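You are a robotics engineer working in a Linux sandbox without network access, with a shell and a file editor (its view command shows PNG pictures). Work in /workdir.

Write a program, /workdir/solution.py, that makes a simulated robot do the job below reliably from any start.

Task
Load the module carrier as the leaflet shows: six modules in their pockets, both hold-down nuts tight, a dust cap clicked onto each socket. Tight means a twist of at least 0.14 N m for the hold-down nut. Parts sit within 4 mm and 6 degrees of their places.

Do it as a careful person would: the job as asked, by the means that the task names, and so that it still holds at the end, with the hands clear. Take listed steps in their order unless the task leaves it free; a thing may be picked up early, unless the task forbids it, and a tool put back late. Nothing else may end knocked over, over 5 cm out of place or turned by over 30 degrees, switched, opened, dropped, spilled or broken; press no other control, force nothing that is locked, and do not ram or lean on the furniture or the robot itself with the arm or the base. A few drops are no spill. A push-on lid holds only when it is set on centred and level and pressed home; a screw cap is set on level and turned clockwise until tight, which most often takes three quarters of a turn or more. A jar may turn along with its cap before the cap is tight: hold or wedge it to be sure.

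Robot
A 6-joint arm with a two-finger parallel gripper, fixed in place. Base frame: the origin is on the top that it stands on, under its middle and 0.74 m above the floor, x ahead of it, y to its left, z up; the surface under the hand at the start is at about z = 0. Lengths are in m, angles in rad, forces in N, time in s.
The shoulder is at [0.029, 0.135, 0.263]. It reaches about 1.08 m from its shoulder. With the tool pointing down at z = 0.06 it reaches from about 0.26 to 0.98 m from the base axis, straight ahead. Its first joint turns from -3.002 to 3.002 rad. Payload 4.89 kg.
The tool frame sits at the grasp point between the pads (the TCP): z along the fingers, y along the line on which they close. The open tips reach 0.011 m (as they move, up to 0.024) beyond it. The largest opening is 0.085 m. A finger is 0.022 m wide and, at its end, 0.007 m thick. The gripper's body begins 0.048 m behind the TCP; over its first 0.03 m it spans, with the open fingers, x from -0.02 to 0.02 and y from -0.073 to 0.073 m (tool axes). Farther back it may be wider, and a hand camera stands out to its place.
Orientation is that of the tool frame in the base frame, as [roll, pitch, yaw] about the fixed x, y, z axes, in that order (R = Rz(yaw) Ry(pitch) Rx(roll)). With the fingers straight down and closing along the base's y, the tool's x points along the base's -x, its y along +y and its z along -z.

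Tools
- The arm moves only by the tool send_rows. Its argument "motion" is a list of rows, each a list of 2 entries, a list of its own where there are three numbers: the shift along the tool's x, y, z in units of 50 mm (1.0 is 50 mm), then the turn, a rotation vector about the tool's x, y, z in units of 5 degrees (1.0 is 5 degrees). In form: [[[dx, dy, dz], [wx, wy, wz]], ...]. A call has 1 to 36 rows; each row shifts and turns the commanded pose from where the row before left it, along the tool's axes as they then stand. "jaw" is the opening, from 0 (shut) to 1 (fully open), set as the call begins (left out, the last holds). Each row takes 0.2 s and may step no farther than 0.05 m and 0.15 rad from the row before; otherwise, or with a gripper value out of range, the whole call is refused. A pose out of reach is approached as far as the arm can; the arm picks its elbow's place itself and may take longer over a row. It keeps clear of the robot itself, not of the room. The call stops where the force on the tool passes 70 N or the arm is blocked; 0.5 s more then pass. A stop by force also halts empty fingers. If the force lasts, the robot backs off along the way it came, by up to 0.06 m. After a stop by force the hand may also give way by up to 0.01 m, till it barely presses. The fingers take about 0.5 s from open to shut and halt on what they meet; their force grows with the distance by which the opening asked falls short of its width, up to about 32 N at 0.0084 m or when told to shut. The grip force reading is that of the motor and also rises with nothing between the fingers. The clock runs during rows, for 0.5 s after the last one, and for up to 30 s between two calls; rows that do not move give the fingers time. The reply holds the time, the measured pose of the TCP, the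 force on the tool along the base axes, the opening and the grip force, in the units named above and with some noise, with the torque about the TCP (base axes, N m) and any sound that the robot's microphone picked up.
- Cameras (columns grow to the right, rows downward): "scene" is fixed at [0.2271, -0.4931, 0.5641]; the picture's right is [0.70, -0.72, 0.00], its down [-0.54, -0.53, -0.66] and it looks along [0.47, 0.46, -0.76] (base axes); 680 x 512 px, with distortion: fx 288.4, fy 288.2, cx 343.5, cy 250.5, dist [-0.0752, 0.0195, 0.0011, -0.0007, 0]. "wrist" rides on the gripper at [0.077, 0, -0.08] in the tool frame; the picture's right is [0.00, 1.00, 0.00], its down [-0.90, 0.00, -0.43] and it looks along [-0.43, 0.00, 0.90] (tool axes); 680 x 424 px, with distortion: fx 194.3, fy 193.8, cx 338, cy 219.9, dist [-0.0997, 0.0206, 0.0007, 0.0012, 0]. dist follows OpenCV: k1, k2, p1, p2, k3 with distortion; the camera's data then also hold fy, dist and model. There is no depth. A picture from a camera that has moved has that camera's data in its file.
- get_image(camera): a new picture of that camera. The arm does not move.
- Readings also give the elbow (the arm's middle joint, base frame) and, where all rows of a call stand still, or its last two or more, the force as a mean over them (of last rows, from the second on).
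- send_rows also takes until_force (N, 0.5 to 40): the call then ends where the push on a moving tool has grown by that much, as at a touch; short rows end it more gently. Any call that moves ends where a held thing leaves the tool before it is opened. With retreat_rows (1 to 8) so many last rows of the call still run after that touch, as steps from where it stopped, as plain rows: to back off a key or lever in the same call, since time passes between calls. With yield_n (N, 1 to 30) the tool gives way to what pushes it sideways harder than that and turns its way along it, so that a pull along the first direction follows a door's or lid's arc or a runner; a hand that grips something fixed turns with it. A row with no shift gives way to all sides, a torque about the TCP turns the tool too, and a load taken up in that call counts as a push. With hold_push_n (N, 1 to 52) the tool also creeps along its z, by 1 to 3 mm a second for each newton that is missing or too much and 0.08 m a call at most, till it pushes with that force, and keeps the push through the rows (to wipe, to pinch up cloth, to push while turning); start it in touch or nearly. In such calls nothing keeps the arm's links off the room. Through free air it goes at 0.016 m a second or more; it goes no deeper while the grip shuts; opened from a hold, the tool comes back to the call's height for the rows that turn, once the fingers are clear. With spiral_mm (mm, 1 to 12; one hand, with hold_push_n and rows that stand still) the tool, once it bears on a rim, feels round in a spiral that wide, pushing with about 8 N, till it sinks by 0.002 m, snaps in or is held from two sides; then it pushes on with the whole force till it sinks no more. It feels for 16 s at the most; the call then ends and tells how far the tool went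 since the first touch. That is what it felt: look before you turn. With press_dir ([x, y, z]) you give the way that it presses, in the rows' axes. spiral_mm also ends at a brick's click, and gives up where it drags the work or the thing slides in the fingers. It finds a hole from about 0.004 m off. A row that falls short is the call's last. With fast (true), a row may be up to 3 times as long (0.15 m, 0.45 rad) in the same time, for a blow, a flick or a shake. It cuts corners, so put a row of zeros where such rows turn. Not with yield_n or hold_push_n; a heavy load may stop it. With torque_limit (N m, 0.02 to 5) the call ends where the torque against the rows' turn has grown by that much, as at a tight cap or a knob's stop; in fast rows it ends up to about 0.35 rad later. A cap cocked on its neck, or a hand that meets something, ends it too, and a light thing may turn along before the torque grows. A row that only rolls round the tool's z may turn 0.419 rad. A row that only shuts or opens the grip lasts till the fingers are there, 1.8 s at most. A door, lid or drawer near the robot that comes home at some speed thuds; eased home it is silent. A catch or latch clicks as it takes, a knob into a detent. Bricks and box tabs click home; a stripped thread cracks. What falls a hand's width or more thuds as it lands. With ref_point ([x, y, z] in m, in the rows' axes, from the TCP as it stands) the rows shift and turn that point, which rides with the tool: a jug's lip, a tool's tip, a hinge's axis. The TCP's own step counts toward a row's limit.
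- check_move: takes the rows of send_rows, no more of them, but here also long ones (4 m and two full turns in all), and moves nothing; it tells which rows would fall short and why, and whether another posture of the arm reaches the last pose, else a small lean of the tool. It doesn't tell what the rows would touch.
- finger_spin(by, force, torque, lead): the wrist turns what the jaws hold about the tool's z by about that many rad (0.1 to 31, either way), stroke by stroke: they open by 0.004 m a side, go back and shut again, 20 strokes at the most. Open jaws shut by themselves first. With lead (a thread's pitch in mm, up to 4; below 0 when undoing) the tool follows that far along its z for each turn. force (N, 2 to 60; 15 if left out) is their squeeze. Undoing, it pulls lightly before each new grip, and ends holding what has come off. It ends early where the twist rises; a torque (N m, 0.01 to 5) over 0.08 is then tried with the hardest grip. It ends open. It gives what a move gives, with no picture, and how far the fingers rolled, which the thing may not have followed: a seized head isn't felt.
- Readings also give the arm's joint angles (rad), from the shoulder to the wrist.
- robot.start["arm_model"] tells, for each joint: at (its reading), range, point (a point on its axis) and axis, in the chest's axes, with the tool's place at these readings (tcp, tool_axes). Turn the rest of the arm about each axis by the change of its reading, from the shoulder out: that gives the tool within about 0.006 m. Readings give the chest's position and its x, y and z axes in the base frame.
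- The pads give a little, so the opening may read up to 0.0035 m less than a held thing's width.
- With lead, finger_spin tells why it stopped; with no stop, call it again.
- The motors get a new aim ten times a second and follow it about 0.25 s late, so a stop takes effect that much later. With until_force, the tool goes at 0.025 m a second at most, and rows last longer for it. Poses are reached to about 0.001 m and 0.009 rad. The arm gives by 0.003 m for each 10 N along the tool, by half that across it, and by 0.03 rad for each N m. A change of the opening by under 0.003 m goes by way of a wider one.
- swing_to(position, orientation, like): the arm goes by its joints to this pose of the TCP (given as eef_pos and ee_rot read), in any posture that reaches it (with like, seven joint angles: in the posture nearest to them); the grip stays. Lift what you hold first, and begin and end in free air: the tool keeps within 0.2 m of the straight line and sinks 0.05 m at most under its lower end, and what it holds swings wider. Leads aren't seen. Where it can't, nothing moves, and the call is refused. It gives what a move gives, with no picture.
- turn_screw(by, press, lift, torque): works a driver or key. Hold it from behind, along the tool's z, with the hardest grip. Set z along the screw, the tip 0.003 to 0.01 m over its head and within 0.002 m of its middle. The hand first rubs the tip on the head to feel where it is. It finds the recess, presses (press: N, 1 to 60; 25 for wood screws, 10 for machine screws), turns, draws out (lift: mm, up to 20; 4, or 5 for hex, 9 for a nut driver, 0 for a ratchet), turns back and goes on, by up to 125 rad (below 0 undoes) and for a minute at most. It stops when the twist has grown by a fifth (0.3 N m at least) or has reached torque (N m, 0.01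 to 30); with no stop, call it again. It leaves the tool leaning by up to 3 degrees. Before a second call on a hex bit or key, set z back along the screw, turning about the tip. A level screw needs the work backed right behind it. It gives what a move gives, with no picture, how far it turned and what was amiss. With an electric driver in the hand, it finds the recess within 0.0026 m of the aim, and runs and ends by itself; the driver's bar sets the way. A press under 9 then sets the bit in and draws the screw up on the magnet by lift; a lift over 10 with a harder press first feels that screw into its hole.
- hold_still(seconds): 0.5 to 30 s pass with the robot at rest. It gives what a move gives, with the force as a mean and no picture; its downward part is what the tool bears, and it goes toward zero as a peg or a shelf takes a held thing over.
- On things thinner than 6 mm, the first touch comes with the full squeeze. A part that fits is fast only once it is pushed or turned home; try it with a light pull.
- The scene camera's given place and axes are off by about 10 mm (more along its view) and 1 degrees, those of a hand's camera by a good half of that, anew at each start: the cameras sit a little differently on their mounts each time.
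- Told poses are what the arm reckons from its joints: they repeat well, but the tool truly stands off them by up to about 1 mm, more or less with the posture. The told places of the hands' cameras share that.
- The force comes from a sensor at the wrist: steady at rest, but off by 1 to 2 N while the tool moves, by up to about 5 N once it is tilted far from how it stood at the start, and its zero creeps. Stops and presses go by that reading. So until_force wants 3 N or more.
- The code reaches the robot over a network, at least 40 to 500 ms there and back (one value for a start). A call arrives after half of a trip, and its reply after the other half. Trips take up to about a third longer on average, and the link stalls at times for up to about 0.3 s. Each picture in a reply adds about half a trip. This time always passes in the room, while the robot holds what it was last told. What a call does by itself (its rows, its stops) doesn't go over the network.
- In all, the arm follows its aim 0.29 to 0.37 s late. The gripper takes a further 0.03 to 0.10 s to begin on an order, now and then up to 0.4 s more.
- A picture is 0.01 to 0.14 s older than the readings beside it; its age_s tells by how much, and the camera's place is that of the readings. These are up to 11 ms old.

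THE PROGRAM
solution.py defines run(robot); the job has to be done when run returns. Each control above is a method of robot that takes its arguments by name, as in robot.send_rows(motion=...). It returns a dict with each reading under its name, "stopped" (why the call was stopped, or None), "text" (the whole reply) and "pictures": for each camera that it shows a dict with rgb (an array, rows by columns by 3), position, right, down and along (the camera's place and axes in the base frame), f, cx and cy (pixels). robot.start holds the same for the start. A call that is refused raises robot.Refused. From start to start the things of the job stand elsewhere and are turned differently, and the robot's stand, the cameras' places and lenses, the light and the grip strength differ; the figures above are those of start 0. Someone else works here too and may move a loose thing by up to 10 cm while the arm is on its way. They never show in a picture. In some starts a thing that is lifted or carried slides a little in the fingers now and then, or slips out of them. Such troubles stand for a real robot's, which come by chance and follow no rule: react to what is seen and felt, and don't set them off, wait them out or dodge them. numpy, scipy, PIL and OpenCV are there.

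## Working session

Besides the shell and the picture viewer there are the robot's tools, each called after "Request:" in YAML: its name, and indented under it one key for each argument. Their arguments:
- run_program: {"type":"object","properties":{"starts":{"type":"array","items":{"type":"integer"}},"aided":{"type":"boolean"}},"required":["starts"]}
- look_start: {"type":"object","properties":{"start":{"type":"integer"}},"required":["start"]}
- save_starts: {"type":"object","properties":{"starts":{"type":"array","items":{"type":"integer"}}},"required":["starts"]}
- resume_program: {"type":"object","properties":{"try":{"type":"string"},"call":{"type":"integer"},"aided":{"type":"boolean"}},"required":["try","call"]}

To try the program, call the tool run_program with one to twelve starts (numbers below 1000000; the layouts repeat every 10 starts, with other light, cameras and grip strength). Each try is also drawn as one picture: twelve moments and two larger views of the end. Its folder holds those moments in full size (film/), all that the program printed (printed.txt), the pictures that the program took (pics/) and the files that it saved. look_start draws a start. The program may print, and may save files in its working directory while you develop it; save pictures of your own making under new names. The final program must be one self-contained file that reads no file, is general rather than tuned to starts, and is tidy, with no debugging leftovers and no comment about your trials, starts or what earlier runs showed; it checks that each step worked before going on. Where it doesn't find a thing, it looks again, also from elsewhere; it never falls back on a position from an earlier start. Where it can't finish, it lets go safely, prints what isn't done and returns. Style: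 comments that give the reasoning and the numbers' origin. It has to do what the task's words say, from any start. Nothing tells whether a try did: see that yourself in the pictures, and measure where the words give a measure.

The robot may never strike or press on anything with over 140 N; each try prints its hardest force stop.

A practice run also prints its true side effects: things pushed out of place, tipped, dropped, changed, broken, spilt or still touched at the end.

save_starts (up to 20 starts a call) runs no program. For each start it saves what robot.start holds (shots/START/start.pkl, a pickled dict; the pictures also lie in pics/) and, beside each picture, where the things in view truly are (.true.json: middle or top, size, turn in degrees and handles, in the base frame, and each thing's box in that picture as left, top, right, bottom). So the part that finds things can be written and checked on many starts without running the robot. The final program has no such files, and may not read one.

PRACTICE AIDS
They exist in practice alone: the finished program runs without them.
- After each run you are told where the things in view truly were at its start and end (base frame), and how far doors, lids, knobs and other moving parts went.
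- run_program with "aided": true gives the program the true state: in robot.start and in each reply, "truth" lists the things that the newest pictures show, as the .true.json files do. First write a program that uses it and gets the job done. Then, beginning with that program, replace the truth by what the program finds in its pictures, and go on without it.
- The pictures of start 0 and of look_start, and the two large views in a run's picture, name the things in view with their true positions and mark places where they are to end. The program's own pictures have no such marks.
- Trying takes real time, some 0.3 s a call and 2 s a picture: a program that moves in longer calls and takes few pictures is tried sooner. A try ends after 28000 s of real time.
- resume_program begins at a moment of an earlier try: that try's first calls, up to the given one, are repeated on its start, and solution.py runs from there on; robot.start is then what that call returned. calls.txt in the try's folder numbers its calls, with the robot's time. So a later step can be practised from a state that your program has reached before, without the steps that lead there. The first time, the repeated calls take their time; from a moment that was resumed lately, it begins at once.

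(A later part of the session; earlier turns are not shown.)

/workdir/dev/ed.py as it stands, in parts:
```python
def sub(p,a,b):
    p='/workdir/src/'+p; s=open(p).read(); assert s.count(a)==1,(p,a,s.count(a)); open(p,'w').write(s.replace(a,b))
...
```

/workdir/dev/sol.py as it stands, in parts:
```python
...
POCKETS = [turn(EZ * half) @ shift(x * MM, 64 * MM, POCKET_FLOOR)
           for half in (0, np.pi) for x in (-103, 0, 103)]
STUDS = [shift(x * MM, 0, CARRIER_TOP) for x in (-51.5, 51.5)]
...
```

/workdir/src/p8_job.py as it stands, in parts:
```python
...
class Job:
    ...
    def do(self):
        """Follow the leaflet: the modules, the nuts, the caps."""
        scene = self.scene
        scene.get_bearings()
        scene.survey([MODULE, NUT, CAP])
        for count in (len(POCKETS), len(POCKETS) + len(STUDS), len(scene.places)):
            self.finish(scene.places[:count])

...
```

```bash
cd /workdir && python3 - <<'E'
import sys; sys.path.insert(0,'dev')
from ed import *
sub('p8_job.py','''        """Follow the leaflet: the modules, the nuts, the caps."""''','''        """Follow the leaflet: the modules, the nuts, the caps. The work is reviewed
        before each nut goes over it, before the caps, and at the end."""''')
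sub('p8_job.py','''        for count in (len(POCKETS), len(POCKETS) + len(STUDS), len(scene.places)):''','''        for count in (*range(len(POCKETS), len(POCKETS) + len(STUDS) + 1), len(scene.places)):''')
E
dev/mk.sh dbg; cat src/p1_geometry.py src/p3_vision.py; cd dev && timeout 500 python3 mock.py 0.1 0.1 1 2 3 2>&1 | tail -12
```

```text
"""Load the module carrier: six modules, two hold-down nuts, six dust caps.

The hand camera is first calibrated on the carrier. Each part is then found
in a survey, measured close up by fitting its edges, gripped, measured again
in the fingers next to its place, put in by touch, and checked. Parts that
lie too near or too far for an upright hand are first brought within reach.

Lengths are in m and angles in rad; a pose is a 4 x 4 matrix. Sizes of parts
are written in mm and were measured by multi-view fits in hand pictures.
"""
import collections
import contextlib
import functools
import heapq
import itertools

import cv2
import numpy as np
from scipy.optimize import least_squares
from scipy.spatial.transform import Rotation

MM = 1e-3
DEG = np.pi / 180
EX, EY, EZ = np.eye(3)


class Trouble(Exception):
    """A step did not work; the caller looks again and retries or gives up."""


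# ---------------------------------------------------------------- geometry

def frame(rot=np.eye(3), pos=(0, 0, 0)):
    pose = np.eye(4)
    pose[:3, :3], pose[:3, 3] = rot, pos
    return pose


def shift(x, y, z):
    return frame(pos=(x, y, z))


def turn(rotvec):
    return frame(Rotation.from_rotvec(rotvec).as_matrix())


def flat(x, y, yaw, z=0.0):
    return shift(x, y, z) @ turn(EZ * yaw)


def inv(pose):
    return frame(pose[:3, :3].T, -pose[:3, :3].T @ pose[:3, 3])


def apply(pose, points):
    return np.asarray(points) @ pose[:3, :3].T + pose[:3, 3]


def nudge(six):
    """The pose of a shift (first three) and a rotation vector (last three)."""
    return shift(*six[:3]) @ turn(six[3:])


def offset(a, b):
    """Shift and rotation vector that lead from pose a to b, in a's axes."""
    step = inv(a) @ b
    return np.r_[step[:3, 3], Rotation.from_matrix(step[:3, :3]).as_rotvec()]


def unit(v):
    return v / np.maximum(np.linalg.norm(v, axis=-1, keepdims=True), 1e-12)


def wrap(angle):
    return (angle + np.pi) % (2 * np.pi) - np.pi


def yaw_of(pose):
    return np.arctan2(pose[1, 0], pose[0, 0])


def tilt_of(pose):
    return np.arccos(np.clip(pose[2, 2], -1, 1))


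def level(pose, z=0.0):
    return flat(pose[0, 3], pose[1, 3], yaw_of(pose), z)


def apart(a, b):
    """Distance of two poses as seen from above."""
    return np.linalg.norm(a[:2, 3] - b[:2, 3])


def cheapest(options):
    """Options (cost, ...) without their costs, the cheapest first."""
    return [option[1:] for option in sorted(options, key=lambda option: option[0])]


class Solid:
    """A box from corner lo to hi (mm), or the upright cylinder inside it."""

    def __init__(self, lo, hi, round_=False, pose=np.eye(4)):
        self.lo, self.hi = np.minimum(lo, hi), np.maximum(lo, hi)
        self.round, self.pose = round_, pose
        self.middle, self.half = (self.lo + self.hi) * MM / 2, (self.hi - self.lo) * MM / 2

    def at(self, pose, grow=0):
        return Solid(self.lo - grow, self.hi + grow, self.round, pose @ self.pose)

    def local(self, points):
        return (points - self.pose[:3, 3]) @ self.pose[:3, :3] - self.middle

    def distance(self, points):
        """Distance of points from the surface, below zero inside."""
        p = self.local(points)
        d = np.abs(p) - self.half
        if self.round:
            rim = np.hypot(p[..., 0], p[..., 1]) - self.half[0]
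            d = np.stack([rim, d[..., 2]], -1)
        return np.linalg.norm(np.maximum(d, 0), axis=-1) + np.minimum(d.max(-1), 0)

    def crossed(self, eye, points, grow=0.0, upto=1.0):
        """Which sight lines pass through it within upto times their length."""
        start = self.local(eye)
        way = self.local(points) - start
        way = np.where(np.abs(way) < 1e-9, 1e-9, way)
        half = self.half + grow
        a, b = (-half - start) / way, (half - start) / way
        enter, leave = np.minimum(a, b).max(-1), np.maximum(a, b).min(-1)
        if self.round:
            square = (way[..., :2] ** 2).sum(-1)
            nearest = -(way[..., :2] * start[..., :2]).sum(-1) / square
            miss = (start[..., :2] ** 2).sum(-1) - half[0] ** 2
            chord = np.sqrt(np.maximum(nearest ** 2 - miss / square, 0))
            enter = np.maximum(enter, nearest - chord)
            leave = np.minimum(leave, nearest + chord)
        return (enter < leave) & (enter < upto) & (leave > 0)


def cylinder(radius, z0, z1, x=0, y=0):
    return Solid((x - radius, y - radius, z0), (x + radius, y + radius, z1), True)


def placed(solids, pose, grow=0):
    return [solid.at(pose, grow) for solid in solids]


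def hidden(solids, eye, points, grow=0.0, upto=1.0):
    out = np.zeros(np.broadcast(eye, points).shape[:-1], bool)
    for solid in solids:
        out |= solid.crossed(eye, points, grow, upto)
    return out


# ------------------------------------------------------------------ vision

class View:
    """One picture with its camera; mount_error corrects the told pose."""

    def __init__(self, picture, opening=None, mount_error=np.zeros(6)):
        axes = np.array([picture[k] for k in ("right", "down", "along")]).T
        self.told = frame(Rotation.from_matrix(axes).as_matrix(), picture["position"])
        self.focal = np.array([picture["f"], picture.get("fy", picture["f"])])
        self.centre = np.array([picture["cx"], picture["cy"]])
        self.dist = np.array(picture.get("dist", np.zeros(5)))
        self.tool = self.told @ inv(MOUNT)
        self.screens = STAND + ([] if opening is None else placed(hand_solids(opening), self.tool))
        self.correct(mount_error)
        # Most of any picture is grey table, wall or floor. Scaling that to a
        # neutral 150 takes out the camera's brightness and colour cast.
        rgb = picture["rgb"].astype(np.float32)
        sample = rgb[::4, ::4].reshape(-1, 3)
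        shade = sample.mean(1)
        white = np.median(sample[shade > 0.6 * np.percentile(shade, 90)], 0)
        self.rgb = cv2.GaussianBlur(rgb * (150 / white), (0, 0), 0.6)

    def correct(self, mount_error):
        self.pose = self.told @ nudge(mount_error)
        self.eye = self.pose[:3, 3]

    def project(self, points):
        """Pixels of points; far off the picture for those beside or behind it."""
        p = (points - self.eye) @ self.pose[:3, :3]
        depth = np.maximum(p[..., 2], 1e-6)
        x, y = np.clip(p[..., 0] / depth, -4, 4), np.clip(p[..., 1] / depth, -4, 4)
        k1, k2, p1, p2, k3 = self.dist
        r2 = x * x + y * y
        gain = 1 + r2 * (k1 + r2 * (k2 + r2 * k3))
        bent = np.stack([x * gain + 2 * p1 * x * y + p2 * (r2 + 2 * x * x),
                         y * gain + 2 * p2 * x * y + p1 * (r2 + 2 * y * y)], -1)
        return np.where((p[..., 2:] > 0.01) & (r2 < 8)[..., None],
                        bent * self.focal + self.centre, -1e3)

    def shows(self, points, screens=(), grow=1 * MM):
        pixels = self.project(points)
        inside = ((pixels > 4) & (pixels < np.array(self.rgb.shape[1::-1]) - 5)).all(-1)
        return inside & ~hidden(self.screens + list(screens), self.eye, points, grow)

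    def colours(self, pixels):
        pixels = pixels.astype(np.float32)
        return cv2.remap(self.rgb, pixels[..., 0], pixels[..., 1], cv2.INTER_LINEAR)

    def from_above(self, corner, shape, step, z, screens=()):
        """The level plane at height z as a map (x by y), and where it is seen."""
        cells = np.stack(np.indices(shape), -1) * step + corner
        points = np.dstack([cells, np.full(shape, z)])
        return self.colours(self.project(points)), self.shows(points, screens, 3 * MM)


def find_edges(view, model, pose, reach, screens=()):
    """Look for the model's edges within reach pixels of where pose puts them.

    Gives the samples that should show, the pixel found for each, the edge's
    normal in the picture, and a weight that is zero where none was found.
    """
    eye = apply(inv(pose), view.eye)
    sight = unit(eye - model.point)
    front, wall = (sight * model.face).sum(1), (sight * model.side).sum(1)
    beyond = model.point + (model.face + model.side) * 0.4 * MM
    outline = ~model.mark & (front * wall < 0) & ~hidden(model.solids, eye, beyond, upto=9)
    crease = ~model.mark & (front > 0.2) & (wall > 0.2) & (model.wall == 0)
    marked = model.mark & (front > 0.15) & np.select(
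        [model.wall > 0, model.wall < 0], [wall > 0.15, wall < -0.05], True)
    inward = np.where(outline[:, None], -model.face - model.side, -model.side)
    mix = np.where(outline[:, None], model.colour, model.mix)
    points = apply(pose, model.point)
    use = np.flatnonzero((outline | crease | marked) & view.shows(points, screens)
                         & ~hidden(model.solids, eye, model.point, -0.4 * MM))
    if not len(use):
        return use, np.zeros((0, 2)), np.zeros((0, 2)), np.zeros(0)

    pixels = view.project(points[use])

    def in_picture(direction):
        return view.project(points[use] + direction[use] @ pose[:3, :3].T * 1e-4) - pixels

    tangent = unit(in_picture(np.cross(model.face, model.side)))
    normal = tangent[:, ::-1] * (1, -1)
    normal *= np.sign((normal * in_picture(inward)).sum(1))[:, None]
    steps = np.arange(-reach - 1, reach + 1.01, 0.25)
    line = pixels[:, None] + normal[:, None] * steps[:, None]
    strip = sum(view.colours(line + tangent[:, None] * k) for k in (-1.2, 0, 1.2)) / 3
    profile = np.einsum("nkc,nc->nk", strip, mix[use])
    slope, steps = profile[:, 4:] - profile[:, :-4], steps[2:-2]
    # Which face of a crease is the brighter depends on the hand's shadow.
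    slope = np.where(crease[use, None], np.abs(slope), slope)
    best = np.argmax(slope * np.exp(-0.5 * (steps / (1.2 * reach)) ** 2), 1)
    best = np.clip(best, 2, len(steps) - 3)
    before, peak, after = (slope[np.arange(len(use)), best + k] for k in (-2, 0, 2))
    fine = 0.25 * (before - after) / np.minimum(before - 2 * peak + after, -1e-6)
    found = pixels + normal * (steps[best] + np.clip(fine, -0.5, 0.5))[:, None]
    # Grain gives slopes of about one grey level a pixel.
    clear = (peak > 2) & (peak > 0.97 * np.maximum(before, after))
    return use, found, normal, clear * np.minimum(peak / 8, 1)


# How far a pose may be from its guess: shifts and turns, in level axes that head as the thing does.
LYING = np.array([20 * MM, 20 * MM, 0.05 * MM, 0.001, 0.001, 0.3])
RESTING = np.array([20 * MM, 20 * MM, 1 * MM, 0.003, 0.003, 0.3])  # large things show the arm's own error
SLID = np.array([0.05 * MM, 0.05 * MM, 8 * MM, 0.002, 0.002, 0.002])
THREADED = np.array([0.15 * MM, 0.15 * MM, 8 * MM, 0.002, 0.002, 0.002])
FALLEN = np.array([20 * MM, 20 * MM, 0.3 * MM, 0.01, 0.01, 0.3])
PROPPED = np.array([20 * MM, 20 * MM, 5 * MM, 0.01, 0.01, 0.3])
FREE = np.array([8 * MM, 8 * MM, 8 * MM, 0.2, 0.2, 0.2])


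def fit(view, model, guess, spread=LYING, screens=(), doubt=5 * MM):
    """Refine a pose on the edges. Also gives the share of them that agree."""
    pose = guess
    axes = np.kron(np.eye(2), (inv(level(guess)) @ guess)[:3, :3])
    prior = axes.T @ np.diag(spread ** -2) @ axes
    widest = max(3, doubt * view.focal[0] / np.linalg.norm(view.eye - guess[:3, 3]))
    for reach in (widest, widest, 0.4 * widest + 1.8, 3, 2, 2):
        use, found, normal, weight = find_edges(view, model, pose, reach, screens)
        if (weight > 0).sum() < 12:
            return guess, 0.0
        local = model.point[use]
        for _ in range(4):
            points = apply(pose, local)
            pixels = view.project(points)
            miss = ((found - pixels) * normal).sum(1)
            slope = np.stack([((view.project(points + axis * 1e-5) - pixels) * normal).sum(1)
                              for axis in pose[:3, :3].T], 1) / 1e-5
            jacobian = np.c_[slope, np.cross(local, slope)]
            trust = weight / (1 + (miss / (reach / 4)) ** 2) / 0.7 ** 2
            matrix = jacobian.T @ (jacobian * trust[:, None]) + prior
            pull = jacobian.T @ (miss * trust) - prior @ offset(guess, pose)
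            pose = pose @ nudge(np.linalg.solve(matrix, pull))
    return pose, float(((np.abs(miss) < 0.8) & (weight > 0)).sum() / max(len(use), model.enough))


def best_fit(view, model, guesses, spread=LYING, screens=(), doubt=5 * MM):
    """A fit holds only within some 5 mm close up, so it is begun from several
    guesses, the likeliest first, until one agrees well."""
    best = guesses[0], 0.0
    for guess in guesses:
        pose, score = fit(view, model, guess, spread, screens, doubt)
        if score > best[1] + 0.02:
            best = pose, score
        if best[1] > 0.75:
            break
    return best


def calibrate(views, carrier, screens):
    """The hand camera's mount error and the carrier's pose, from views of the
    carrier with the hand turned and shifted."""
    def unpack(x):
        for view in views:
            view.correct(x[:6])
        return carrier @ flat(*x[6:])

    # The task gives the mount's error as about 6 mm and half a degree.
    spread = np.array([6 * MM] * 3 + [0.01] * 3 + [0.03, 0.03, 0.2])
    x = np.zeros(9)
    for reach in (14, 12, 10, 7, 5, 3, 2, 2):
        pose = unpack(x)
        edges = [find_edges(view, CARRIER, pose, reach, screens) for view in views]

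        def misses(x):
            points = apply(unpack(x), CARRIER.point)
            miss = np.concatenate([((found - view.project(points[use])) * normal).sum(1) * weight
                                   for view, (use, found, normal, weight) in zip(views, edges)])
            # Stray edges count less and less (Cauchy); the spread always counts in full.
            return np.r_[np.sign(miss) * np.sqrt(np.log1p((5 * miss / reach) ** 2)), 2 * x / spread]

        x = least_squares(misses, x, x_scale=spread, max_nfev=10).x
    return x[:6], unpack(x)


def correlate(view, looks, spots, yaws, step, screens=(), blur=0.6):
    """How well the looks match at each spot (x, y) and yaw: their normalised
    correlation, lessened where only a part of the thing would show."""
    points, colours, mixes = looks
    margin = np.hypot(points[:, 0], points[:, 1]).max() + 2 * step
    corner = spots.min(0) - margin
    shape = tuple(np.ceil((spots.max(0) + margin - corner) / step).astype(int))
    heights, layer = np.unique(points[:, 2].round(4), return_inverse=True)
    maps = []
    for z in heights:
        rgb, seen = view.from_above(corner, shape, step, z, screens)
        smooth = cv2.GaussianBlur(np.minimum(rgb, 190) @ mixes, (0, 0), blur)
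        maps.append(np.dstack([smooth, (smooth ** 2).sum(-1), np.ones(shape)]) * seen[..., None])
    maps = np.array(maps, np.float32).reshape(-1, 5)
    wanted = colours @ mixes
    sums = np.c_[wanted, (wanted ** 2).sum(1), np.ones(len(points))].astype(np.float32).T
    base = np.round((spots - corner) / step).astype(int) @ (shape[1], 1)
    scores = np.zeros((len(spots), len(yaws)))
    for k, yaw in enumerate(yaws):
        cells = np.round(apply(flat(0, 0, yaw), points)[:, :2] / step).astype(int)
        index = cells @ (shape[1], 1) + layer * shape[0] * shape[1]
        s = sums @ maps.take(base[:, None] + index, 0)  # sums of products, looks by map
        count = np.maximum(s[:, 4, 4], 1)
        mean_map, mean_looks = s[:, 4, :3] / count[:, None], s[:, :3, 4] / count[:, None]
        both = np.trace(s[:, :3, :3], axis1=1, axis2=2) / count - (mean_map * mean_looks).sum(1)
        # The small floors keep plain areas from matching by their grain.
        var_map = s[:, 4, 3] / count - (mean_map ** 2).sum(1) + 100
        var_looks = s[:, 3, 4] / count - (mean_looks ** 2).sum(1) + 0.005
        scores[:, k] = both / np.sqrt(var_map * var_looks) * np.sqrt(count / len(points))
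    return scores


def grid(centre, half, step):
    n = round(half / step)
    return np.array(list(itertools.product(range(-n, n + 1), repeat=2))) * step + centre


def best_match(views, looks, spots, yaws, step, screens=()):
    """The pose at which the looks match best over all views, and its score."""
    scores = sum(np.maximum(correlate(view, looks, spots, yaws, step, screens), 0) ** 3
                 for view in views)
    i, k = np.unravel_index(scores.argmax(), scores.shape)
    return flat(*spots[i], yaws[k]), scores[i, k] ** (1 / 3)


def find_near(views, looks, guess, screens=()):
    yaws = yaw_of(guess) + np.arange(-6, 7) * 1.5 * DEG
    return best_match(views, looks, grid(guess[:2, 3], 0.04, 0.005), yaws, 0.005, screens)


def find_large(views, looks, centre, radius, yaws=np.arange(48) * 7.5 * DEG, screens=()):
    """Search a disc of the table for the carrier or the leaflet."""
    spots = grid(centre, radius, 0.02)
    spots = spots[(np.linalg.norm(spots - centre, axis=1) < radius)
                  & (np.linalg.norm(spots, axis=1) > 0.25)]
    pose, _ = best_match(views, looks, spots, yaws, 0.02, screens)
    return find_near(views, looks, pose, screens)


def find_modules(view, centre, half, rise, screens):
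    """Rough poses of what may be modules, face up within half of centre, at the height rise."""
    step = 4 * MM
    n = round(half / step)
    corner = np.array(centre) - n * step
    rgb, seen = view.from_above(corner, (2 * n + 1, 2 * n + 1), step, rise + 12 * MM, screens)
    # Only spots with fine detail all round them are worth a closer test.
    shade = rgb @ GREY.astype(np.float32)
    detail = np.abs(shade - cv2.GaussianBlur(shade, (0, 0), 2.5)) > 0.04 * shade + 1
    busy = cv2.blur((detail & seen).astype(np.float32), (15, 15)) > 0.3
    spots = np.argwhere(busy[::2, ::2]) * 2 * step + corner
    if not len(spots):
        return []
    looks = MODULE_LOOKS[0] + rise * EZ, *MODULE_LOOKS[1:]
    yaws = np.arange(36) * 10 * DEG
    scores = correlate(view, looks, spots, yaws, step, screens, 1.0)
    found = []
    while scores.max() > 0.35 and len(found) < 20:
        i, k = np.unravel_index(scores.argmax(), scores.shape)
        found.append(best_match([view], looks, grid(spots[i], 8 * MM, 2 * MM),
                                yaws[k] + np.arange(-4, 5) * 2.5 * DEG, 2 * MM, screens))
        # Under a glint a wrong turn can match best, so nearly as good ones stay in the race.
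        beaten = (np.abs(wrap(yaws - yaws[k])) < 25 * DEG) | (scores < 0.85 * scores[i, k])
        scores[beaten & (np.linalg.norm(spots - spots[i], axis=1) < 0.05)[:, None]] = 0
    return [level(pose, rise) for pose, score in found if score > 0.35]


def coloured(rgb, model):
    """Where a picture has the strong red of a cap or the yellow of a nut."""
    r, g, b = np.moveaxis(rgb, -1, 0)
    if model is CAP:
        return (r - g > 0.27 * r + 6) & (g - b < 0.15 * r + 2)
    return (g - b > 0.28 * r + 6) & (g > 0.7 * r) & (g < 1.05 * r)


def find_coloured(view, model, centre, half, rise, screens):
    """Rough poses of caps or nuts, by colour and size."""
    step = 2 * MM
    n = round(half / step)
    corner = np.array(centre) - n * step
    rgb, seen = view.from_above(corner, (2 * n + 1, 2 * n + 1), step, rise + 9 * MM, screens)
    _, labels = cv2.connectedComponents((coloured(rgb, model) & seen).astype(np.uint8))
    footprint = 4 * model.solids[0].half[0] * model.solids[0].half[1]
    found = []
    for label in np.flatnonzero(np.bincount(labels.ravel()) * step ** 2 > 0.4 * footprint)[1:]:
        cells = np.argwhere(labels == label) * step + corner
        sizes, axes = np.linalg.eigh(np.cov(cells.T))
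        if sizes[1] < 0.035 ** 2:
            found.append(flat(*cells.mean(0), np.arctan2(axes[1, 1], axes[0, 1]), rise))
    return found


def candidates(view, model, centre, half, rise, screens):
    if model is MODULE:
        return find_modules(view, centre, half, rise, screens)
    return find_coloured(view, model, centre, half, rise, screens)
module 6: a move ended early (left)
module 6: a move ended early (left)
module 6: a move ended early (left)
module 6: a move ended early (left)
module 6: a move ended early (left)
module 6: a move ended early (left)
module 6: a move ended early (left)
module 6: a move ended early (left)
module 6: a move ended early (left)
module 6: a move ended early (left)
Stopped, as module 6 was given up. Not done: module 6, nut 1, nut 2, cap 1, cap 2, cap 3, cap 4, cap 5, cap 6.
## 3 3 14 clock 697 pics 131 cpu 46 move cap drop module put:m8 put:m-8 put:m-15 move module put:m15 put:m-22 put:m-30 put:m22 park:m22 park:m30 park:m38
```

Request:
run_program:
  starts: [100,101,102,103,104,105,106,107,108,109,114,116]

```text
start 100: the program ran to its end; ended at 900 s after 373 calls; force stops 0; side effects: none; picture: runs/034_start100/film.png
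truly, at the start (base frame, m): module carrier middle [0.553, -0.035, 0.02], turned -45.0 degrees; tested control module middle [0.354, -0.177, 0.015], turned 138.0 degrees; tested control module middle [0.248, 0.114, 0.015], turned 141.0 degrees; tested control module middle [0.442, 0.191, 0.015], turned -55.0 degrees; tested control module middle [0.417, 0.359, 0.015], turned 41.0 degrees; tested control module middle [0.726, -0.211, 0.015], turned 138.0 degrees; tested control module middle [0.976, -0.17, 0.015], turned -2.0 degrees; dust cap middle [0.878, -0.235, 0.011], turned -91.0 degrees; dust cap middle [0.777, -0.292, 0.011], turned -152.0 degrees; dust cap middle [0.911, -0.307, 0.011], turned -70.0 degrees; dust cap middle [0.444, -0.241, 0.011], turned 77.0 degrees; dust cap middle [0.865, -0.391, 0.011], turned 5.0 degrees; dust cap middle [0.487, -0.36, 0.011], turned -56.0 degrees; hold-down nut middle [0.593, -0.301, 0.011], turned -146.0 degrees; hold-down nut middle [0.713, -0.349, 0.011], turned 70.0 degrees
truly, at the end (base frame, m): module carrier middle [0.552, -0.034, 0.02], turned -45.0 degrees; tested control module middle [0.579, -0.15, 0.021], turned 135.0 degrees; tested control module middle [0.433, -0.006, 0.021], turned 135.0 degrees; tested control module middle [0.524, 0.084, 0.021], turned -45.0 degrees; tested control module middle [0.506, -0.079, 0.021], turned 134.0 degrees; tested control module middle [0.596, 0.011, 0.021], turned -45.0 degrees; tested control module middle [0.669, -0.061, 0.021], turned -45.0 degrees; dust cap middle [0.688, -0.019, 0.039], turned -45.0 degrees; dust cap middle [0.615, 0.053, 0.039], turned -45.0 degrees; dust cap middle [0.486, -0.122, 0.039], turned -46.0 degrees; dust cap middle [0.544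, 0.127, 0.039], turned -45.0 degrees; dust cap middle [0.414, -0.048, 0.039], turned 135.0 degrees; dust cap middle [0.56, -0.193, 0.039], turned -45.0 degrees; hold-down nut middle [0.515, 0.003, 0.034], turned 138.0 degrees; hold-down nut middle [0.588, -0.07, 0.034], turned 176.0 degrees; leaflet middle [0.728, 0.16, 0.133], turned -45.0 degrees
The carrier is loaded.

start 101: the program ran to its end; ended at 1132 s after 432 calls; force stops 0; side effects: none; picture: runs/034_start101/film.png
truly, at the start (base frame, m): module carrier middle [0.537, -0.049, 0.02], turned -45.0 degrees; tested control module middle [0.246, -0.02, 0.015], turned -52.0 degrees; tested control module middle [0.178, 0.233, 0.015], turned -81.0 degrees; tested control module middle [0.303, 0.139, 0.015], turned 96.0 degrees; tested control module middle [0.427, 0.272, 0.015], turned 88.0 degrees; tested control module middle [0.697, -0.255, 0.015], turned -141.0 degrees; tested control module middle [0.877, -0.215, 0.015], turned -166.0 degrees; dust cap middle [0.784, -0.155, 0.011], turned -116.0 degrees; dust cap middle [0.594, -0.314, 0.011], turned 54.0 degrees; dust cap middle [0.759, -0.431, 0.011], turned -117.0 degrees; dust cap middle [0.884, -0.373, 0.011], turned -116.0 degrees; dust cap middle [0.433, -0.246, 0.011], turned -59.0 degrees; dust cap middle [0.702, -0.41, 0.011], turned -143.0 degrees; hold-down nut middle [0.695, -0.512, 0.011], turned 120.0 degrees; hold-down nut middle [0.611, -0.473, 0.011], turned 14.0 degrees; leaflet middle [0.754, 0.134, 0.133], turned -45.0 degrees
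truly, at the end (base frame, m): module carrier middle [0.536, -0.051, 0.02], turned -45.0 degrees; tested control module middle [0.491, -0.096, 0.021], turned 135.0 degrees; tested control module middle [0.563, -0.17, 0.021], turned 135.0 degrees; tested control module middle [0.418, -0.024, 0.021], turned 135.0 degrees; tested control module middle [0.508, 0.067, 0.021], turned -45.0 degrees; tested control module middle [0.581, -0.006, 0.021], turned -45.0 degrees; tested control module middle [0.654, -0.079, 0.021], turned -45.0 degrees; dust cap middle [0.601, 0.037, 0.039], turned -45.0 degrees; dust cap middle [0.674, -0.036, 0.039], turned 135.0 degrees; dust cap middle [0.471, -0.139, 0.039], turned -45.0 degrees; dust cap middle [0.399, -0.066, 0.039], turned 135.0 degrees; dust cap middle [0.527, 0.11, 0.039], turned 135.0 degrees; dust cap middle [0.543, -0.212, 0.039], turned 135.0 degrees; hold-down nut middle [0.572, -0.087, 0.034], turned -154.0 degrees; hold-down nut middle [0.499, -0.014, 0.034], turned -9.0 degrees; leaflet middle [0.754, 0.134, 0.133], turned -45.0 degrees
module 3: the fingers missed the module
nut 2: a move ended early (stopped in row 14: the held thing left the tool; the commanded pose is now the measured one)
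The carrier is loaded.

start 102: the program ran to its end; ended at 896 s after 398 calls; force stops 0; side effects: none; picture: runs/034_start102/film.png
truly, at the start (base frame, m): module carrier middle [0.515, -0.112, 0.02], turned -48.0 degrees; tested control module middle [0.226, -0.011, 0.015], turned 131.0 degrees; tested control module middle [0.174, 0.173, 0.015], turned -142.0 degrees; tested control module middle [0.376, 0.096, 0.015], turned 47.0 degrees; tested control module middle [0.346, 0.323, 0.015], turned 99.0 degrees; tested control module middle [0.715, -0.257, 0.015], turned -27.0 degrees; tested control module middle [0.923, -0.231, 0.015], turned 116.0 degrees; dust cap middle [0.535, -0.388, 0.011], turned 17.0 degrees; dust cap middle [0.556, -0.542, 0.011], turned -58.0 degrees; dust cap middle [0.686, -0.422, 0.011], turned 77.0 degrees; dust cap middle [0.835, -0.362, 0.011], turned -134.0 degrees; dust cap middle [0.942, -0.412, 0.011], turned -52.0 degrees; dust cap middle [0.648, -0.352, 0.011], turned 90.0 degrees; hold-down nut middle [0.431, -0.379, 0.011], turned -109.0 degrees; hold-down nut middle [0.757, -0.567, 0.011], turned -50.0 degrees; leaflet middle [0.751, 0.068, 0.133], turned -42.0 degrees
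truly, at the end (base frame, m): module carrier middle [0.514, -0.11, 0.02], turned -48.0 degrees; tested control module middle [0.398, -0.076, 0.021], turned 132.0 degrees; tested control module middle [0.467, -0.153, 0.021], turned 132.0 degrees; tested control module middle [0.493, 0.009, 0.021], turned -48.0 degrees; tested control module middle [0.536, -0.23, 0.021], turned 132.0 degrees; tested control module middle [0.562, -0.068, 0.021], turned -47.0 degrees; tested control module middle [0.63, -0.145, 0.021], turned -48.0 degrees; dust cap middle [0.583, -0.027, 0.039], turned 133.0 degrees; dust cap middle [0.445, -0.194, 0.039], turned -48.0 degrees; dust cap middle [0.514, -0.272, 0.039], turned 131.0 degrees; dust cap middle [0.376, -0.117, 0.039], turned 132.0 degrees; dust cap middle [0.515, 0.05, 0.039], turned -48.0 degrees; hold-down nut middle [0.479, -0.072, 0.034], turned 173.0 degrees; hold-down nut middle [0.548, -0.149, 0.034], turned -8.0 degrees; leaflet middle [0.751, 0.068, 0.133], turned -42.0 degrees
The carrier is loaded.

start 103: the program ran to its end; ended at 939 s after 415 calls; force stops 0; side effects: none; picture: runs/034_start103/film.png
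truly, at the start (base frame, m): module carrier middle [0.349, -0.295, 0.02], turned -88.0 degrees; tested control module middle [0.224, -0.065, 0.015], turned -85.0 degrees; tested control module middle [0.193, 0.083, 0.015], turned -59.0 degrees; tested control module middle [0.382, -0.038, 0.015], turned -92.0 degrees; tested control module middle [0.571, 0.0, 0.015], turned -5.0 degrees; tested control module middle [0.388, -0.542, 0.015], turned 167.0 degrees; tested control module middle [0.524, -0.728, 0.015], turned 59.0 degrees; dust cap middle [0.141, -0.319, 0.011], turned -108.0 degrees; dust cap middle [0.115, -0.684, 0.011], turned -95.0 degrees; dust cap middle [0.15, -0.758, 0.011], turned 114.0 degrees; dust cap middle [0.238, -0.546, 0.011], turned -125.0 degrees; dust cap middle [0.295, -0.73, 0.011], turned -5.0 degrees; dust cap middle [0.167, -0.523, 0.011], turned 172.0 degrees; hold-down nut middle [0.249, -0.625, 0.011], turned -80.0 degrees; hold-down nut middle [0.072, -0.536, 0.011], turned -108.0 degrees; leaflet middle [0.622, -0.302, 0.133], turned -88.0 degrees
truly, at the end (base frame, m): module carrier middle [0.349, -0.293, 0.02], turned -88.0 degrees; tested control module middle [0.285, -0.297, 0.021], turned 92.0 degrees; tested control module middle [0.281, -0.193, 0.021], turned 92.0 degrees; tested control module middle [0.408, -0.188, 0.021], turned -88.0 degrees; tested control module middle [0.289, -0.399, 0.021], turned 92.0 degrees; tested control module middle [0.412, -0.291, 0.021], turned -88.0 degrees; tested control module middle [0.417, -0.395, 0.021], turned -88.0 degrees; dust cap middle [0.451, -0.171, 0.039], turned 92.0 degrees; dust cap middle [0.246, -0.417, 0.039], turned -88.0 degrees; dust cap middle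 [0.238, -0.211, 0.039], turned -88.0 degrees; dust cap middle [0.456, -0.273, 0.039], turned 92.0 degrees; dust cap middle [0.242, -0.314, 0.039], turned -88.0 degrees; dust cap middle [0.46, -0.377, 0.039], turned -88.0 degrees; hold-down nut middle [0.347, -0.242, 0.034], turned -167.0 degrees; hold-down nut middle [0.351, -0.345, 0.034], turned -19.0 degrees; leaflet middle [0.622, -0.302, 0.133], turned -88.0 degrees
The carrier is loaded.

start 104: the program ran to its end; ended at 1676 s after 616 calls; force stops 0; side effects: none; picture: runs/034_start104/film.png
truly, at the start (base frame, m): module carrier middle [0.47, 0.027, 0.02], turned -48.0 degrees; tested control module middle [0.237, 0.133, 0.015], turned -55.0 degrees; tested control module middle [0.086, 0.176, 0.015], turned -48.0 degrees; tested control module middle [0.422, 0.342, 0.015], turned -160.0 degrees; tested control module middle [0.118, 0.329, 0.015], turned 38.0 degrees; tested control module middle [0.705, -0.124, 0.015], turned -78.0 degrees; tested control module middle [0.919, -0.216, 0.015], turned 1.0 degrees; dust cap middle [0.727, -0.374, 0.011], turned 91.0 degrees; dust cap middle [0.689, -0.286, 0.011], turned -14.0 degrees; dust cap middle [0.569, -0.365, 0.011], turned 143.0 degrees; dust cap middle [0.305, -0.24, 0.011], turned -146.0 degrees; dust cap middle [0.378, -0.259, 0.011], turned 47.0 degrees; dust cap middle [0.327, -0.349, 0.011], turned 31.0 degrees; hold-down nut middle [0.411, -0.368, 0.011], turned 39.0 degrees; hold-down nut middle [0.263, -0.122, 0.011], turned 92.0 degrees; leaflet middle [0.698, 0.189, 0.133], turned -46.0 degrees
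truly, at the end (base frame, m): module carrier middle [0.468, 0.025, 0.02], turned -44.0 degrees; tested control module middle [0.498, -0.092, 0.021], turned 136.0 degrees; tested control module middle [0.351, 0.052, 0.021], turned 136.0 degrees; tested control module middle [0.426, -0.021, 0.021], turned 136.0 degrees; tested control module middle [0.513, 0.07, 0.021], turned -44.0 degrees; tested control module middle [0.44, 0.144, 0.021], turned -44.0 degrees; tested control module middle [0.587, -0.002, 0.021], turned -44.0 degrees; dust cap middle [0.332, 0.01, 0.039], turned -44.0 degrees; dust cap middle [0.606, 0.041, 0.039], turned -44.0 degrees; dust cap middle [0.479, -0.135, 0.039], turned 136.0 degrees; dust cap middle [0.532, 0.113, 0.039], turned -44.0 degrees; dust cap middle [0.459, 0.187, 0.039], turned -44.0 degrees; dust cap middle [0.407, -0.064, 0.039], turned -44.0 degrees; hold-down nut middle [0.432, 0.061, 0.034], turned -158.0 degrees; hold-down nut middle [0.505, -0.01, 0.034], turned 117.0 degrees; leaflet middle [0.698, 0.189, 0.133], turned -46.0 degrees
module 2: module 2 does not show in its place
module 3: module 3 does not show in its place
module 4: module 4 does not show in its place
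The carrier is loaded.

start 105: the program ran to its end; ended at 954 s after 386 calls; force stops 0; side effects: none; picture: runs/034_start105/film.png
truly, at the start (base frame, m): module carrier middle [0.332, -0.418, 0.02], turned -84.0 degrees; tested control module middle [0.27, -0.17, 0.015], turned 96.0 degrees; tested control module middle [0.263, -0.035, 0.015], turned -104.0 degrees; tested control module middle [0.422, -0.148, 0.015], turned 59.0 degrees; tested control module middle [0.458, 0.025, 0.015], turned 13.0 degrees; tested control module middle [0.427, -0.686, 0.015], turned -96.0 degrees; tested control module middle [0.506, -0.853, 0.015], turned -159.0 degrees; dust cap middle [0.045, -0.451, 0.011], turned 50.0 degrees; dust cap middle [0.58, -0.676, 0.011], turned -13.0 degrees; dust cap middle [0.109, -0.666, 0.011], turned 93.0 degrees; dust cap middle [0.214, -0.643, 0.011], turned 112.0 degrees; dust cap middle [0.032, -0.738, 0.011], turned -55.0 degrees; dust cap middle [0.284, -0.897, 0.011], turned 60.0 degrees; hold-down nut middle [0.308, -0.767, 0.011], turned -164.0 degrees; hold-down nut middle [0.196, -0.888, 0.011], turned -65.0 degrees; leaflet middle [0.634, -0.415, 0.133], turned -90.0 degrees
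truly, at the end (base frame, m): module carrier middle [0.333, -0.417, 0.02], turned -84.0 degrees; tested control module middle [0.27, -0.423, 0.021], turned 95.0 degrees; tested control module middle [0.279, -0.526, 0.021], turned 96.0 degrees; tested control module middle [0.387, -0.307, 0.021], turned -85.0 degrees; tested control module middle [0.406, -0.513, 0.021], turned -85.0 degrees; tested control module middle [0.397, -0.411, 0.021], turned -84.0 degrees; tested control module middle [0.259, -0.321, 0.021], turned 96.0 degrees; dust cap middle [0.237, -0.547, 0.039], turned -83.0 degrees; dust cap middle [0.217, -0.341, 0.039], turned 95.0 degrees; dust cap middle [0.439, -0.391, 0.039], turned -84.0 degrees; dust cap middle [0.429, -0.287, 0.039], turned -85.0 degrees; dust cap middle [0.448, -0.493, 0.039], turned -85.0 degrees; dust cap middle [0.228, -0.443, 0.039], turned -85.0 degrees; hold-down nut middle [0.328, -0.366, 0.034], turned -9.0 degrees; hold-down nut middle [0.338, -0.469, 0.034], turned 30.0 degrees; leaflet middle [0.634, -0.415, 0.133], turned -90.0 degrees
The carrier is loaded.

start 106: the program ran to its end; ended at 1538 s after 595 calls; force stops 0; side effects: none; picture: runs/034_start106/film.png
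truly, at the start (base frame, m): module carrier middle [0.675, 0.214, 0.02], turned -137.0 degrees; tested control module middle [0.574, 0.502, 0.015], turned -33.0 degrees; tested control module middle [0.834, 0.677, 0.015], turned -75.0 degrees; tested control module middle [0.889, 0.378, 0.015], turned -160.0 degrees; tested control module middle [0.975, 0.524, 0.015], turned 149.0 degrees; tested control module middle [0.53, 0.014, 0.015], turned -131.0 degrees; tested control module middle [0.442, -0.185, 0.015], turned 44.0 degrees; dust cap middle [0.455, 0.352, 0.011], turned -60.0 degrees; dust cap middle [0.387, 0.183, 0.011], turned 64.0 degrees; dust cap middle [0.334, 0.275, 0.011], turned -74.0 degrees; dust cap middle [0.288, 0.123, 0.011], turned -144.0 degrees; dust cap middle [0.443, 0.082, 0.011], turned 120.0 degrees; dust cap middle [0.325, 0.072, 0.011], turned 82.0 degrees; hold-down nut middle [0.406, 0.035, 0.011], turned 41.0 degrees; hold-down nut middle [0.276, -0.078, 0.011], turned -28.0 degrees; leaflet middle [0.862, 0.042, 0.133], turned -135.0 degrees
truly, at the end (base frame, m): module carrier middle [0.677, 0.211, 0.02], turned -131.0 degrees; tested control module middle [0.792, 0.247, 0.021], turned -131.0 degrees; tested control module middle [0.696, 0.329, 0.021], turned 49.0 degrees; tested control module middle [0.57, 0.164, 0.038], turned 63.0 degrees; tested control module middle [0.628, 0.252, 0.021], turned 49.0 degrees; tested control module middle [0.724, 0.167, 0.021], turned -131.0 degrees; tested control module middle [0.536, -0.009, 0.015], turned -131.0 degrees; dust cap middle [0.455, 0.352, 0.011], turned -60.0 degrees; dust cap middle [0.387, 0.183, 0.011], turned 64.0 degrees; dust cap middle [0.334, 0.275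, 0.011], turned -74.0 degrees; dust cap middle [0.288, 0.123, 0.011], turned -144.0 degrees; dust cap middle [0.443, 0.082, 0.011], turned 120.0 degrees; dust cap middle [0.325, 0.072, 0.011], turned 82.0 degrees; hold-down nut middle [0.577, 0.37, 0.011], turned -166.0 degrees; hold-down nut middle [0.276, -0.078, 0.011], turned -28.0 degrees; leaflet middle [0.862, 0.042, 0.133], turned -135.0 degrees
module 3: module 3 does not show in its place
module 3: nut 1 does not come off
module 3: nut 1 does not come off
module 3: the module does not hang still
module 3: the module does not hang still
module 3: the module does not hang still
module 3: the module does not hang still
module 3: module 3 does not show in its place
module 3: the module does not hang still
module 3: the module does not hang still
Stopped, as module 3 was given up. Not done: module 3, module 4, nut 1, nut 2, cap 1, cap 2, cap 3, cap 4, cap 5, cap 6.

start 107: the program ran to its end; ended at 1176 s after 476 calls; force stops 0; side effects: none; picture: runs/034_start107/film.png
truly, at the start (base frame, m): module carrier middle [0.218, -0.352, 0.02], turned 4.0 degrees; tested control module middle [0.192, -0.077, 0.015], turned 73.0 degrees; tested control module middle [0.262, 0.105, 0.015], turned -17.0 degrees; tested control module middle [0.348, -0.113, 0.015], turned 25.0 degrees; tested control module middle [0.445, 0.126, 0.015], turned -76.0 degrees; tested control module middle [0.389, -0.578, 0.015], turned -81.0 degrees; tested control module middle [0.371, -0.687, 0.015], turned -90.0 degrees; dust cap middle [0.127, -0.557, 0.011], turned -71.0 degrees; dust cap middle [0.41, -0.805, 0.011], turned -31.0 degrees; dust cap middle [0.05, -0.645, 0.011], turned 147.0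 degrees; dust cap middle [0.249, -0.848, 0.011], turned -33.0 degrees; dust cap middle [0.153, -0.761, 0.011], turned 17.0 degrees; dust cap middle [0.269, -0.734, 0.011], turned -160.0 degrees; hold-down nut middle [0.184, -0.692, 0.011], turned -116.0 degrees; hold-down nut middle [0.209, -0.564, 0.011], turned -81.0 degrees
truly, at the end (base frame, m): module carrier middle [0.217, -0.351, 0.02], turned 4.0 degrees; tested control module middle [0.117, -0.421, 0.021], turned -177.0 degrees; tested control module middle [0.221, -0.414, 0.021], turned -176.0 degrees; tested control module middle [0.11, -0.292, 0.021], turned 3.0 degrees; tested control module middle [0.324, -0.408, 0.021], turned -177.0 degrees; tested control module middle [0.213, -0.288, 0.021], turned 5.0 degrees; tested control module middle [0.315, -0.281, 0.021], turned 4.0 degrees; dust cap middle [0.091, -0.249, 0.039], turned -177.0 degrees; dust cap middle [0.342, -0.451, 0.039], turned 3.0 degrees; dust cap middle [0.193, -0.245, 0.039], turned 5.0 degrees; dust cap middle [0.136, -0.464, 0.039], turned -176.0 degrees; dust cap middle [0.24, -0.457, 0.039], turned 3.0 degrees; dust cap middle [0.296, -0.238, 0.039], turned 3.0 degrees; hold-down nut middle [0.268, -0.347, 0.034], turned 12.0 degrees; hold-down nut middle [0.166, -0.354, 0.034], turned -76.0 degrees; leaflet middle [0.58, -0.311, 0.133], turned -89.0 degrees
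module 4: the fingers missed the module
module 4: no clear way to the next pose
The carrier is loaded.

start 108: the program ran to its end; ended at 1039 s after 426 calls; force stops 0; side effects: none; picture: runs/034_start108/film.png
truly, at the start (base frame, m): module carrier middle [0.402, -0.225, 0.02], turned 46.0 degrees; tested control module middle [0.247, -0.04, 0.015], turned -178.0 degrees; tested control module middle [0.409, 0.319, 0.015], turned -138.0 degrees; tested control module middle [0.35, 0.187, 0.015], turned 96.0 degrees; tested control module middle [0.509, 0.039, 0.015], turned 144.0 degrees; tested control module middle [0.827, -0.202, 0.015], turned -62.0 degrees; tested control module middle [0.97, -0.309, 0.015], turned 42.0 degrees; dust cap middle [0.69, -0.432, 0.011], turned -5.0 degrees; dust cap middle [0.757, -0.293, 0.011], turned 42.0 degrees; dust cap middle [0.654, -0.288, 0.011], turned -18.0 degrees; dust cap middle [0.562, -0.359, 0.011], turned -160.0 degrees; dust cap middle [0.635, -0.105, 0.011], turned 67.0 degrees; dust cap middle [0.631, -0.395, 0.011], turned -108.0 degrees; hold-down nut middle [0.864, -0.398, 0.011], turned 53.0 degrees; hold-down nut middle [0.792, -0.592, 0.011], turned 32.0 degrees
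truly, at the end (base frame, m): module carrier middle [0.401, -0.226, 0.02], turned 46.0 degrees; tested control module middle [0.446, -0.271, 0.021], turned -134.0 degrees; tested control module middle [0.355, -0.183, 0.021], turned 46.0 degrees; tested control module middle [0.428, -0.108, 0.021], turned 45.0 degrees; tested control module middle [0.284, -0.256, 0.021], turned 46.0 degrees; tested control module middle [0.518, -0.196, 0.021], turned -134.0 degrees; tested control module middle [0.376, -0.345, 0.021], turned -134.0 degrees; dust cap middle [0.489, -0.289, 0.039], turned -134.0 degrees; dust cap middle [0.419, -0.364, 0.039], turned -134.0 degrees; dust cap middle [0.313, -0.164, 0.039], turned 46.0 degrees; dust cap middle [0.241, -0.237, 0.039], turned -134.0 degrees; dust cap middle [0.385, -0.089, 0.039], turned -135.0 degrees; dust cap middle [0.561, -0.215, 0.039], turned -135.0 degrees; hold-down nut middle [0.365, -0.263, 0.034], turned -21.0 degrees; hold-down nut middle [0.437, -0.189, 0.034], turned -103.0 degrees
module 4: the module does not show between the fingers
The carrier is loaded.

start 109: the program ran to its end; ended at 1026 s after 427 calls; force stops 0; side effects: none; picture: runs/034_start109/film.png
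truly, at the start (base frame, m): module carrier middle [0.307, -0.341, 0.02], turned -87.0 degrees; tested control module middle [0.208, -0.08, 0.015], turned -114.0 degrees; tested control module middle [0.197, 0.068, 0.015], turned 65.0 degrees; tested control module middle [0.389, -0.109, 0.015], turned -94.0 degrees; tested control module middle [0.459, 0.054, 0.015], turned 124.0 degrees; tested control module middle [0.291, -0.693, 0.015], turned -2.0 degrees; tested control module middle [0.534, -0.664, 0.015], turned 149.0 degrees; dust cap middle [0.407, -0.56, 0.011], turned 93.0 degrees; dust cap middle [0.028, -0.656, 0.011], turned 97.0 degrees; dust cap middle [0.307, -0.892, 0.011], turned -57.0 degrees; dust cap middle [0.058, -0.782, 0.011], turned 82.0 degrees; dust cap middle [0.148, -0.686, 0.011], turned -95.0 degrees; dust cap middle [0.185, -0.802, 0.011], turned -93.0 degrees; hold-down nut middle [0.097, -0.455, 0.011], turned 141.0 degrees; hold-down nut middle [0.197, -0.572, 0.011], turned 114.0 degrees; leaflet middle [0.569, -0.287, 0.133], turned -89.0 degrees
truly, at the end (base frame, m): module carrier middle [0.305, -0.339, 0.02], turned -87.0 degrees; tested control module middle [0.24, -0.343, 0.021], turned 92.0 degrees; tested control module middle [0.236, -0.239, 0.021], turned 93.0 degrees; tested control module middle [0.363, -0.233, 0.021], turned -87.0 degrees; tested control module middle [0.246, -0.445, 0.021], turned 93.0 degrees; tested control module middle [0.368, -0.336, 0.021], turned -87.0 degrees; tested control module middle [0.372, -0.439, 0.021], turned -87.0 degrees; dust cap middle [0.406, -0.215, 0.039], turned -87.0 degrees; dust cap middle [0.203, -0.463, 0.039], turned -88.0 degrees; dust cap middle [0.193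, -0.258, 0.039], turned -87.0 degrees; dust cap middle [0.197, -0.361, 0.039], turned 92.0 degrees; dust cap middle [0.411, -0.318, 0.039], turned 92.0 degrees; dust cap middle [0.415, -0.421, 0.039], turned -88.0 degrees; hold-down nut middle [0.303, -0.288, 0.034], turned 26.0 degrees; hold-down nut middle [0.308, -0.39, 0.034], turned 150.0 degrees; leaflet middle [0.569, -0.287, 0.133], turned -89.0 degrees
The carrier is loaded.

start 114: the program ran to its end; ended at 1024 s after 436 calls; force stops 0; side effects: none; picture: runs/034_start114/film.png
truly, at the start (base frame, m): module carrier middle [0.47, 0.027, 0.02], turned -48.0 degrees; tested control module middle [0.237, 0.133, 0.015], turned -55.0 degrees; tested control module middle [0.086, 0.176, 0.015], turned -48.0 degrees; tested control module middle [0.422, 0.342, 0.015], turned -160.0 degrees; tested control module middle [0.118, 0.329, 0.015], turned 38.0 degrees; tested control module middle [0.705, -0.124, 0.015], turned -78.0 degrees; tested control module middle [0.919, -0.216, 0.015], turned 1.0 degrees; dust cap middle [0.727, -0.374, 0.011], turned 91.0 degrees; dust cap middle [0.689, -0.286, 0.011], turned -14.0 degrees; dust cap middle [0.569, -0.365, 0.011], turned 143.0 degrees; dust cap middle [0.305, -0.24, 0.011], turned -146.0 degrees; dust cap middle [0.378, -0.259, 0.011], turned 47.0 degrees; dust cap middle [0.327, -0.349, 0.011], turned 31.0 degrees; hold-down nut middle [0.411, -0.368, 0.011], turned 39.0 degrees; hold-down nut middle [0.263, -0.122, 0.011], turned 92.0 degrees; leaflet middle [0.698, 0.189, 0.133], turned -46.0 degrees
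truly, at the end (base frame, m): module carrier middle [0.469, 0.027, 0.02], turned -48.0 degrees; tested control module middle [0.49, -0.093, 0.021], turned 133.0 degrees; tested control module middle [0.352, 0.059, 0.021], turned 132.0 degrees; tested control module middle [0.421, -0.016, 0.021], turned 133.0 degrees; tested control module middle [0.515, 0.07, 0.021], turned -48.0 degrees; tested control module middle [0.446, 0.145, 0.021], turned -47.0 degrees; tested control module middle [0.585, -0.007, 0.021], turned -47.0 degrees; dust cap middle [0.331, 0.018, 0.039], turned -48.0 degrees; dust cap middle [0.607, 0.035, 0.039], turned 133.0 degrees; dust cap middle [0.469, -0.135, 0.039], turned 132.0 degrees; dust cap middle [0.537, 0.111, 0.039], turned -47.0 degrees; dust cap middle [0.468, 0.187, 0.039], turned -48.0 degrees; dust cap middle [0.4, -0.058, 0.039], turned -47.0 degrees; hold-down nut middle [0.434, 0.065, 0.034], turned -99.0 degrees; hold-down nut middle [0.503, -0.011, 0.034], turned 76.0 degrees; leaflet middle [0.698, 0.189, 0.133], turned -46.0 degrees
module 2: the fingers missed the module
cap 3: a move ended early (stopped in row 9: the held thing left the tool; the commanded pose is now the measured one)
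The carrier is loaded.

start 116: the program ran to its end; ended at 2811 s after 941 calls; force stops 0; side effects: none; picture: runs/034_start116/film.png
truly, at the start (base frame, m): module carrier middle [0.675, 0.214, 0.02], turned -137.0 degrees; tested control module middle [0.574, 0.502, 0.015], turned -33.0 degrees; tested control module middle [0.834, 0.677, 0.015], turned -75.0 degrees; tested control module middle [0.889, 0.378, 0.015], turned -160.0 degrees; tested control module middle [0.975, 0.524, 0.015], turned 149.0 degrees; tested control module middle [0.53, 0.014, 0.015], turned -131.0 degrees; tested control module middle [0.442, -0.185, 0.015], turned 44.0 degrees; dust cap middle [0.455, 0.352, 0.011], turned -60.0 degrees; dust cap middle [0.387, 0.183, 0.011], turned 64.0 degrees; dust cap middle [0.334, 0.275, 0.011], turned -74.0 degrees; dust cap middle [0.288, 0.123, 0.011], turned -144.0 degrees; dust cap middle [0.443, 0.082, 0.011], turned 120.0 degrees; dust cap middle [0.325, 0.072, 0.011], turned 82.0 degrees; hold-down nut middle [0.406, 0.035, 0.011], turned 41.0 degrees; hold-down nut middle [0.276, -0.078, 0.011], turned -28.0 degrees
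truly, at the end (base frame, m): module carrier middle [0.665, 0.218, 0.02], turned -128.0 degrees; tested control module middle [0.779, 0.261, 0.021], turned -127.0 degrees; tested control module middle [0.677, 0.338, 0.021], turned 54.0 degrees; tested control module middle [0.551, 0.174, 0.021], turned 53.0 degrees; tested control module middle [0.615, 0.256, 0.021], turned 54.0 degrees; tested control module middle [0.717, 0.179, 0.021], turned -128.0 degrees; tested control module middle [0.653, 0.097, 0.021], turned -128.0 degrees; dust cap middle [0.824, 0.247, 0.039], turned -128.0 degrees; dust cap middle [0.698, 0.082, 0.039], turned -128.0 degrees; dust cap middle [0.507, 0.188, 0.039], turned -127.0 degrees; dust cap middle [0.632, 0.351, 0.039], turned -127.0 degrees; dust cap middle [0.762, 0.165, 0.039], turned 52.0 degrees; dust cap middle [0.57, 0.269, 0.039], turned -127.0 degrees; hold-down nut middle [0.696, 0.259, 0.034], turned 156.0 degrees; hold-down nut middle [0.634, 0.177, 0.034], turned 35.0 degrees; leaflet middle [0.862, 0.042, 0.133], turned -135.0 degrees
cap 3: module 3 does not show in its pocket
module 3: module 3 does not show in its place
module 3: nut 1 does not come off
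module 3: nut 1 did not turn: stopped in row 11: the held thing left the tool; the commanded pose is now the measured one
module 3: nut 1 does not come off
The carrier is loaded.
```

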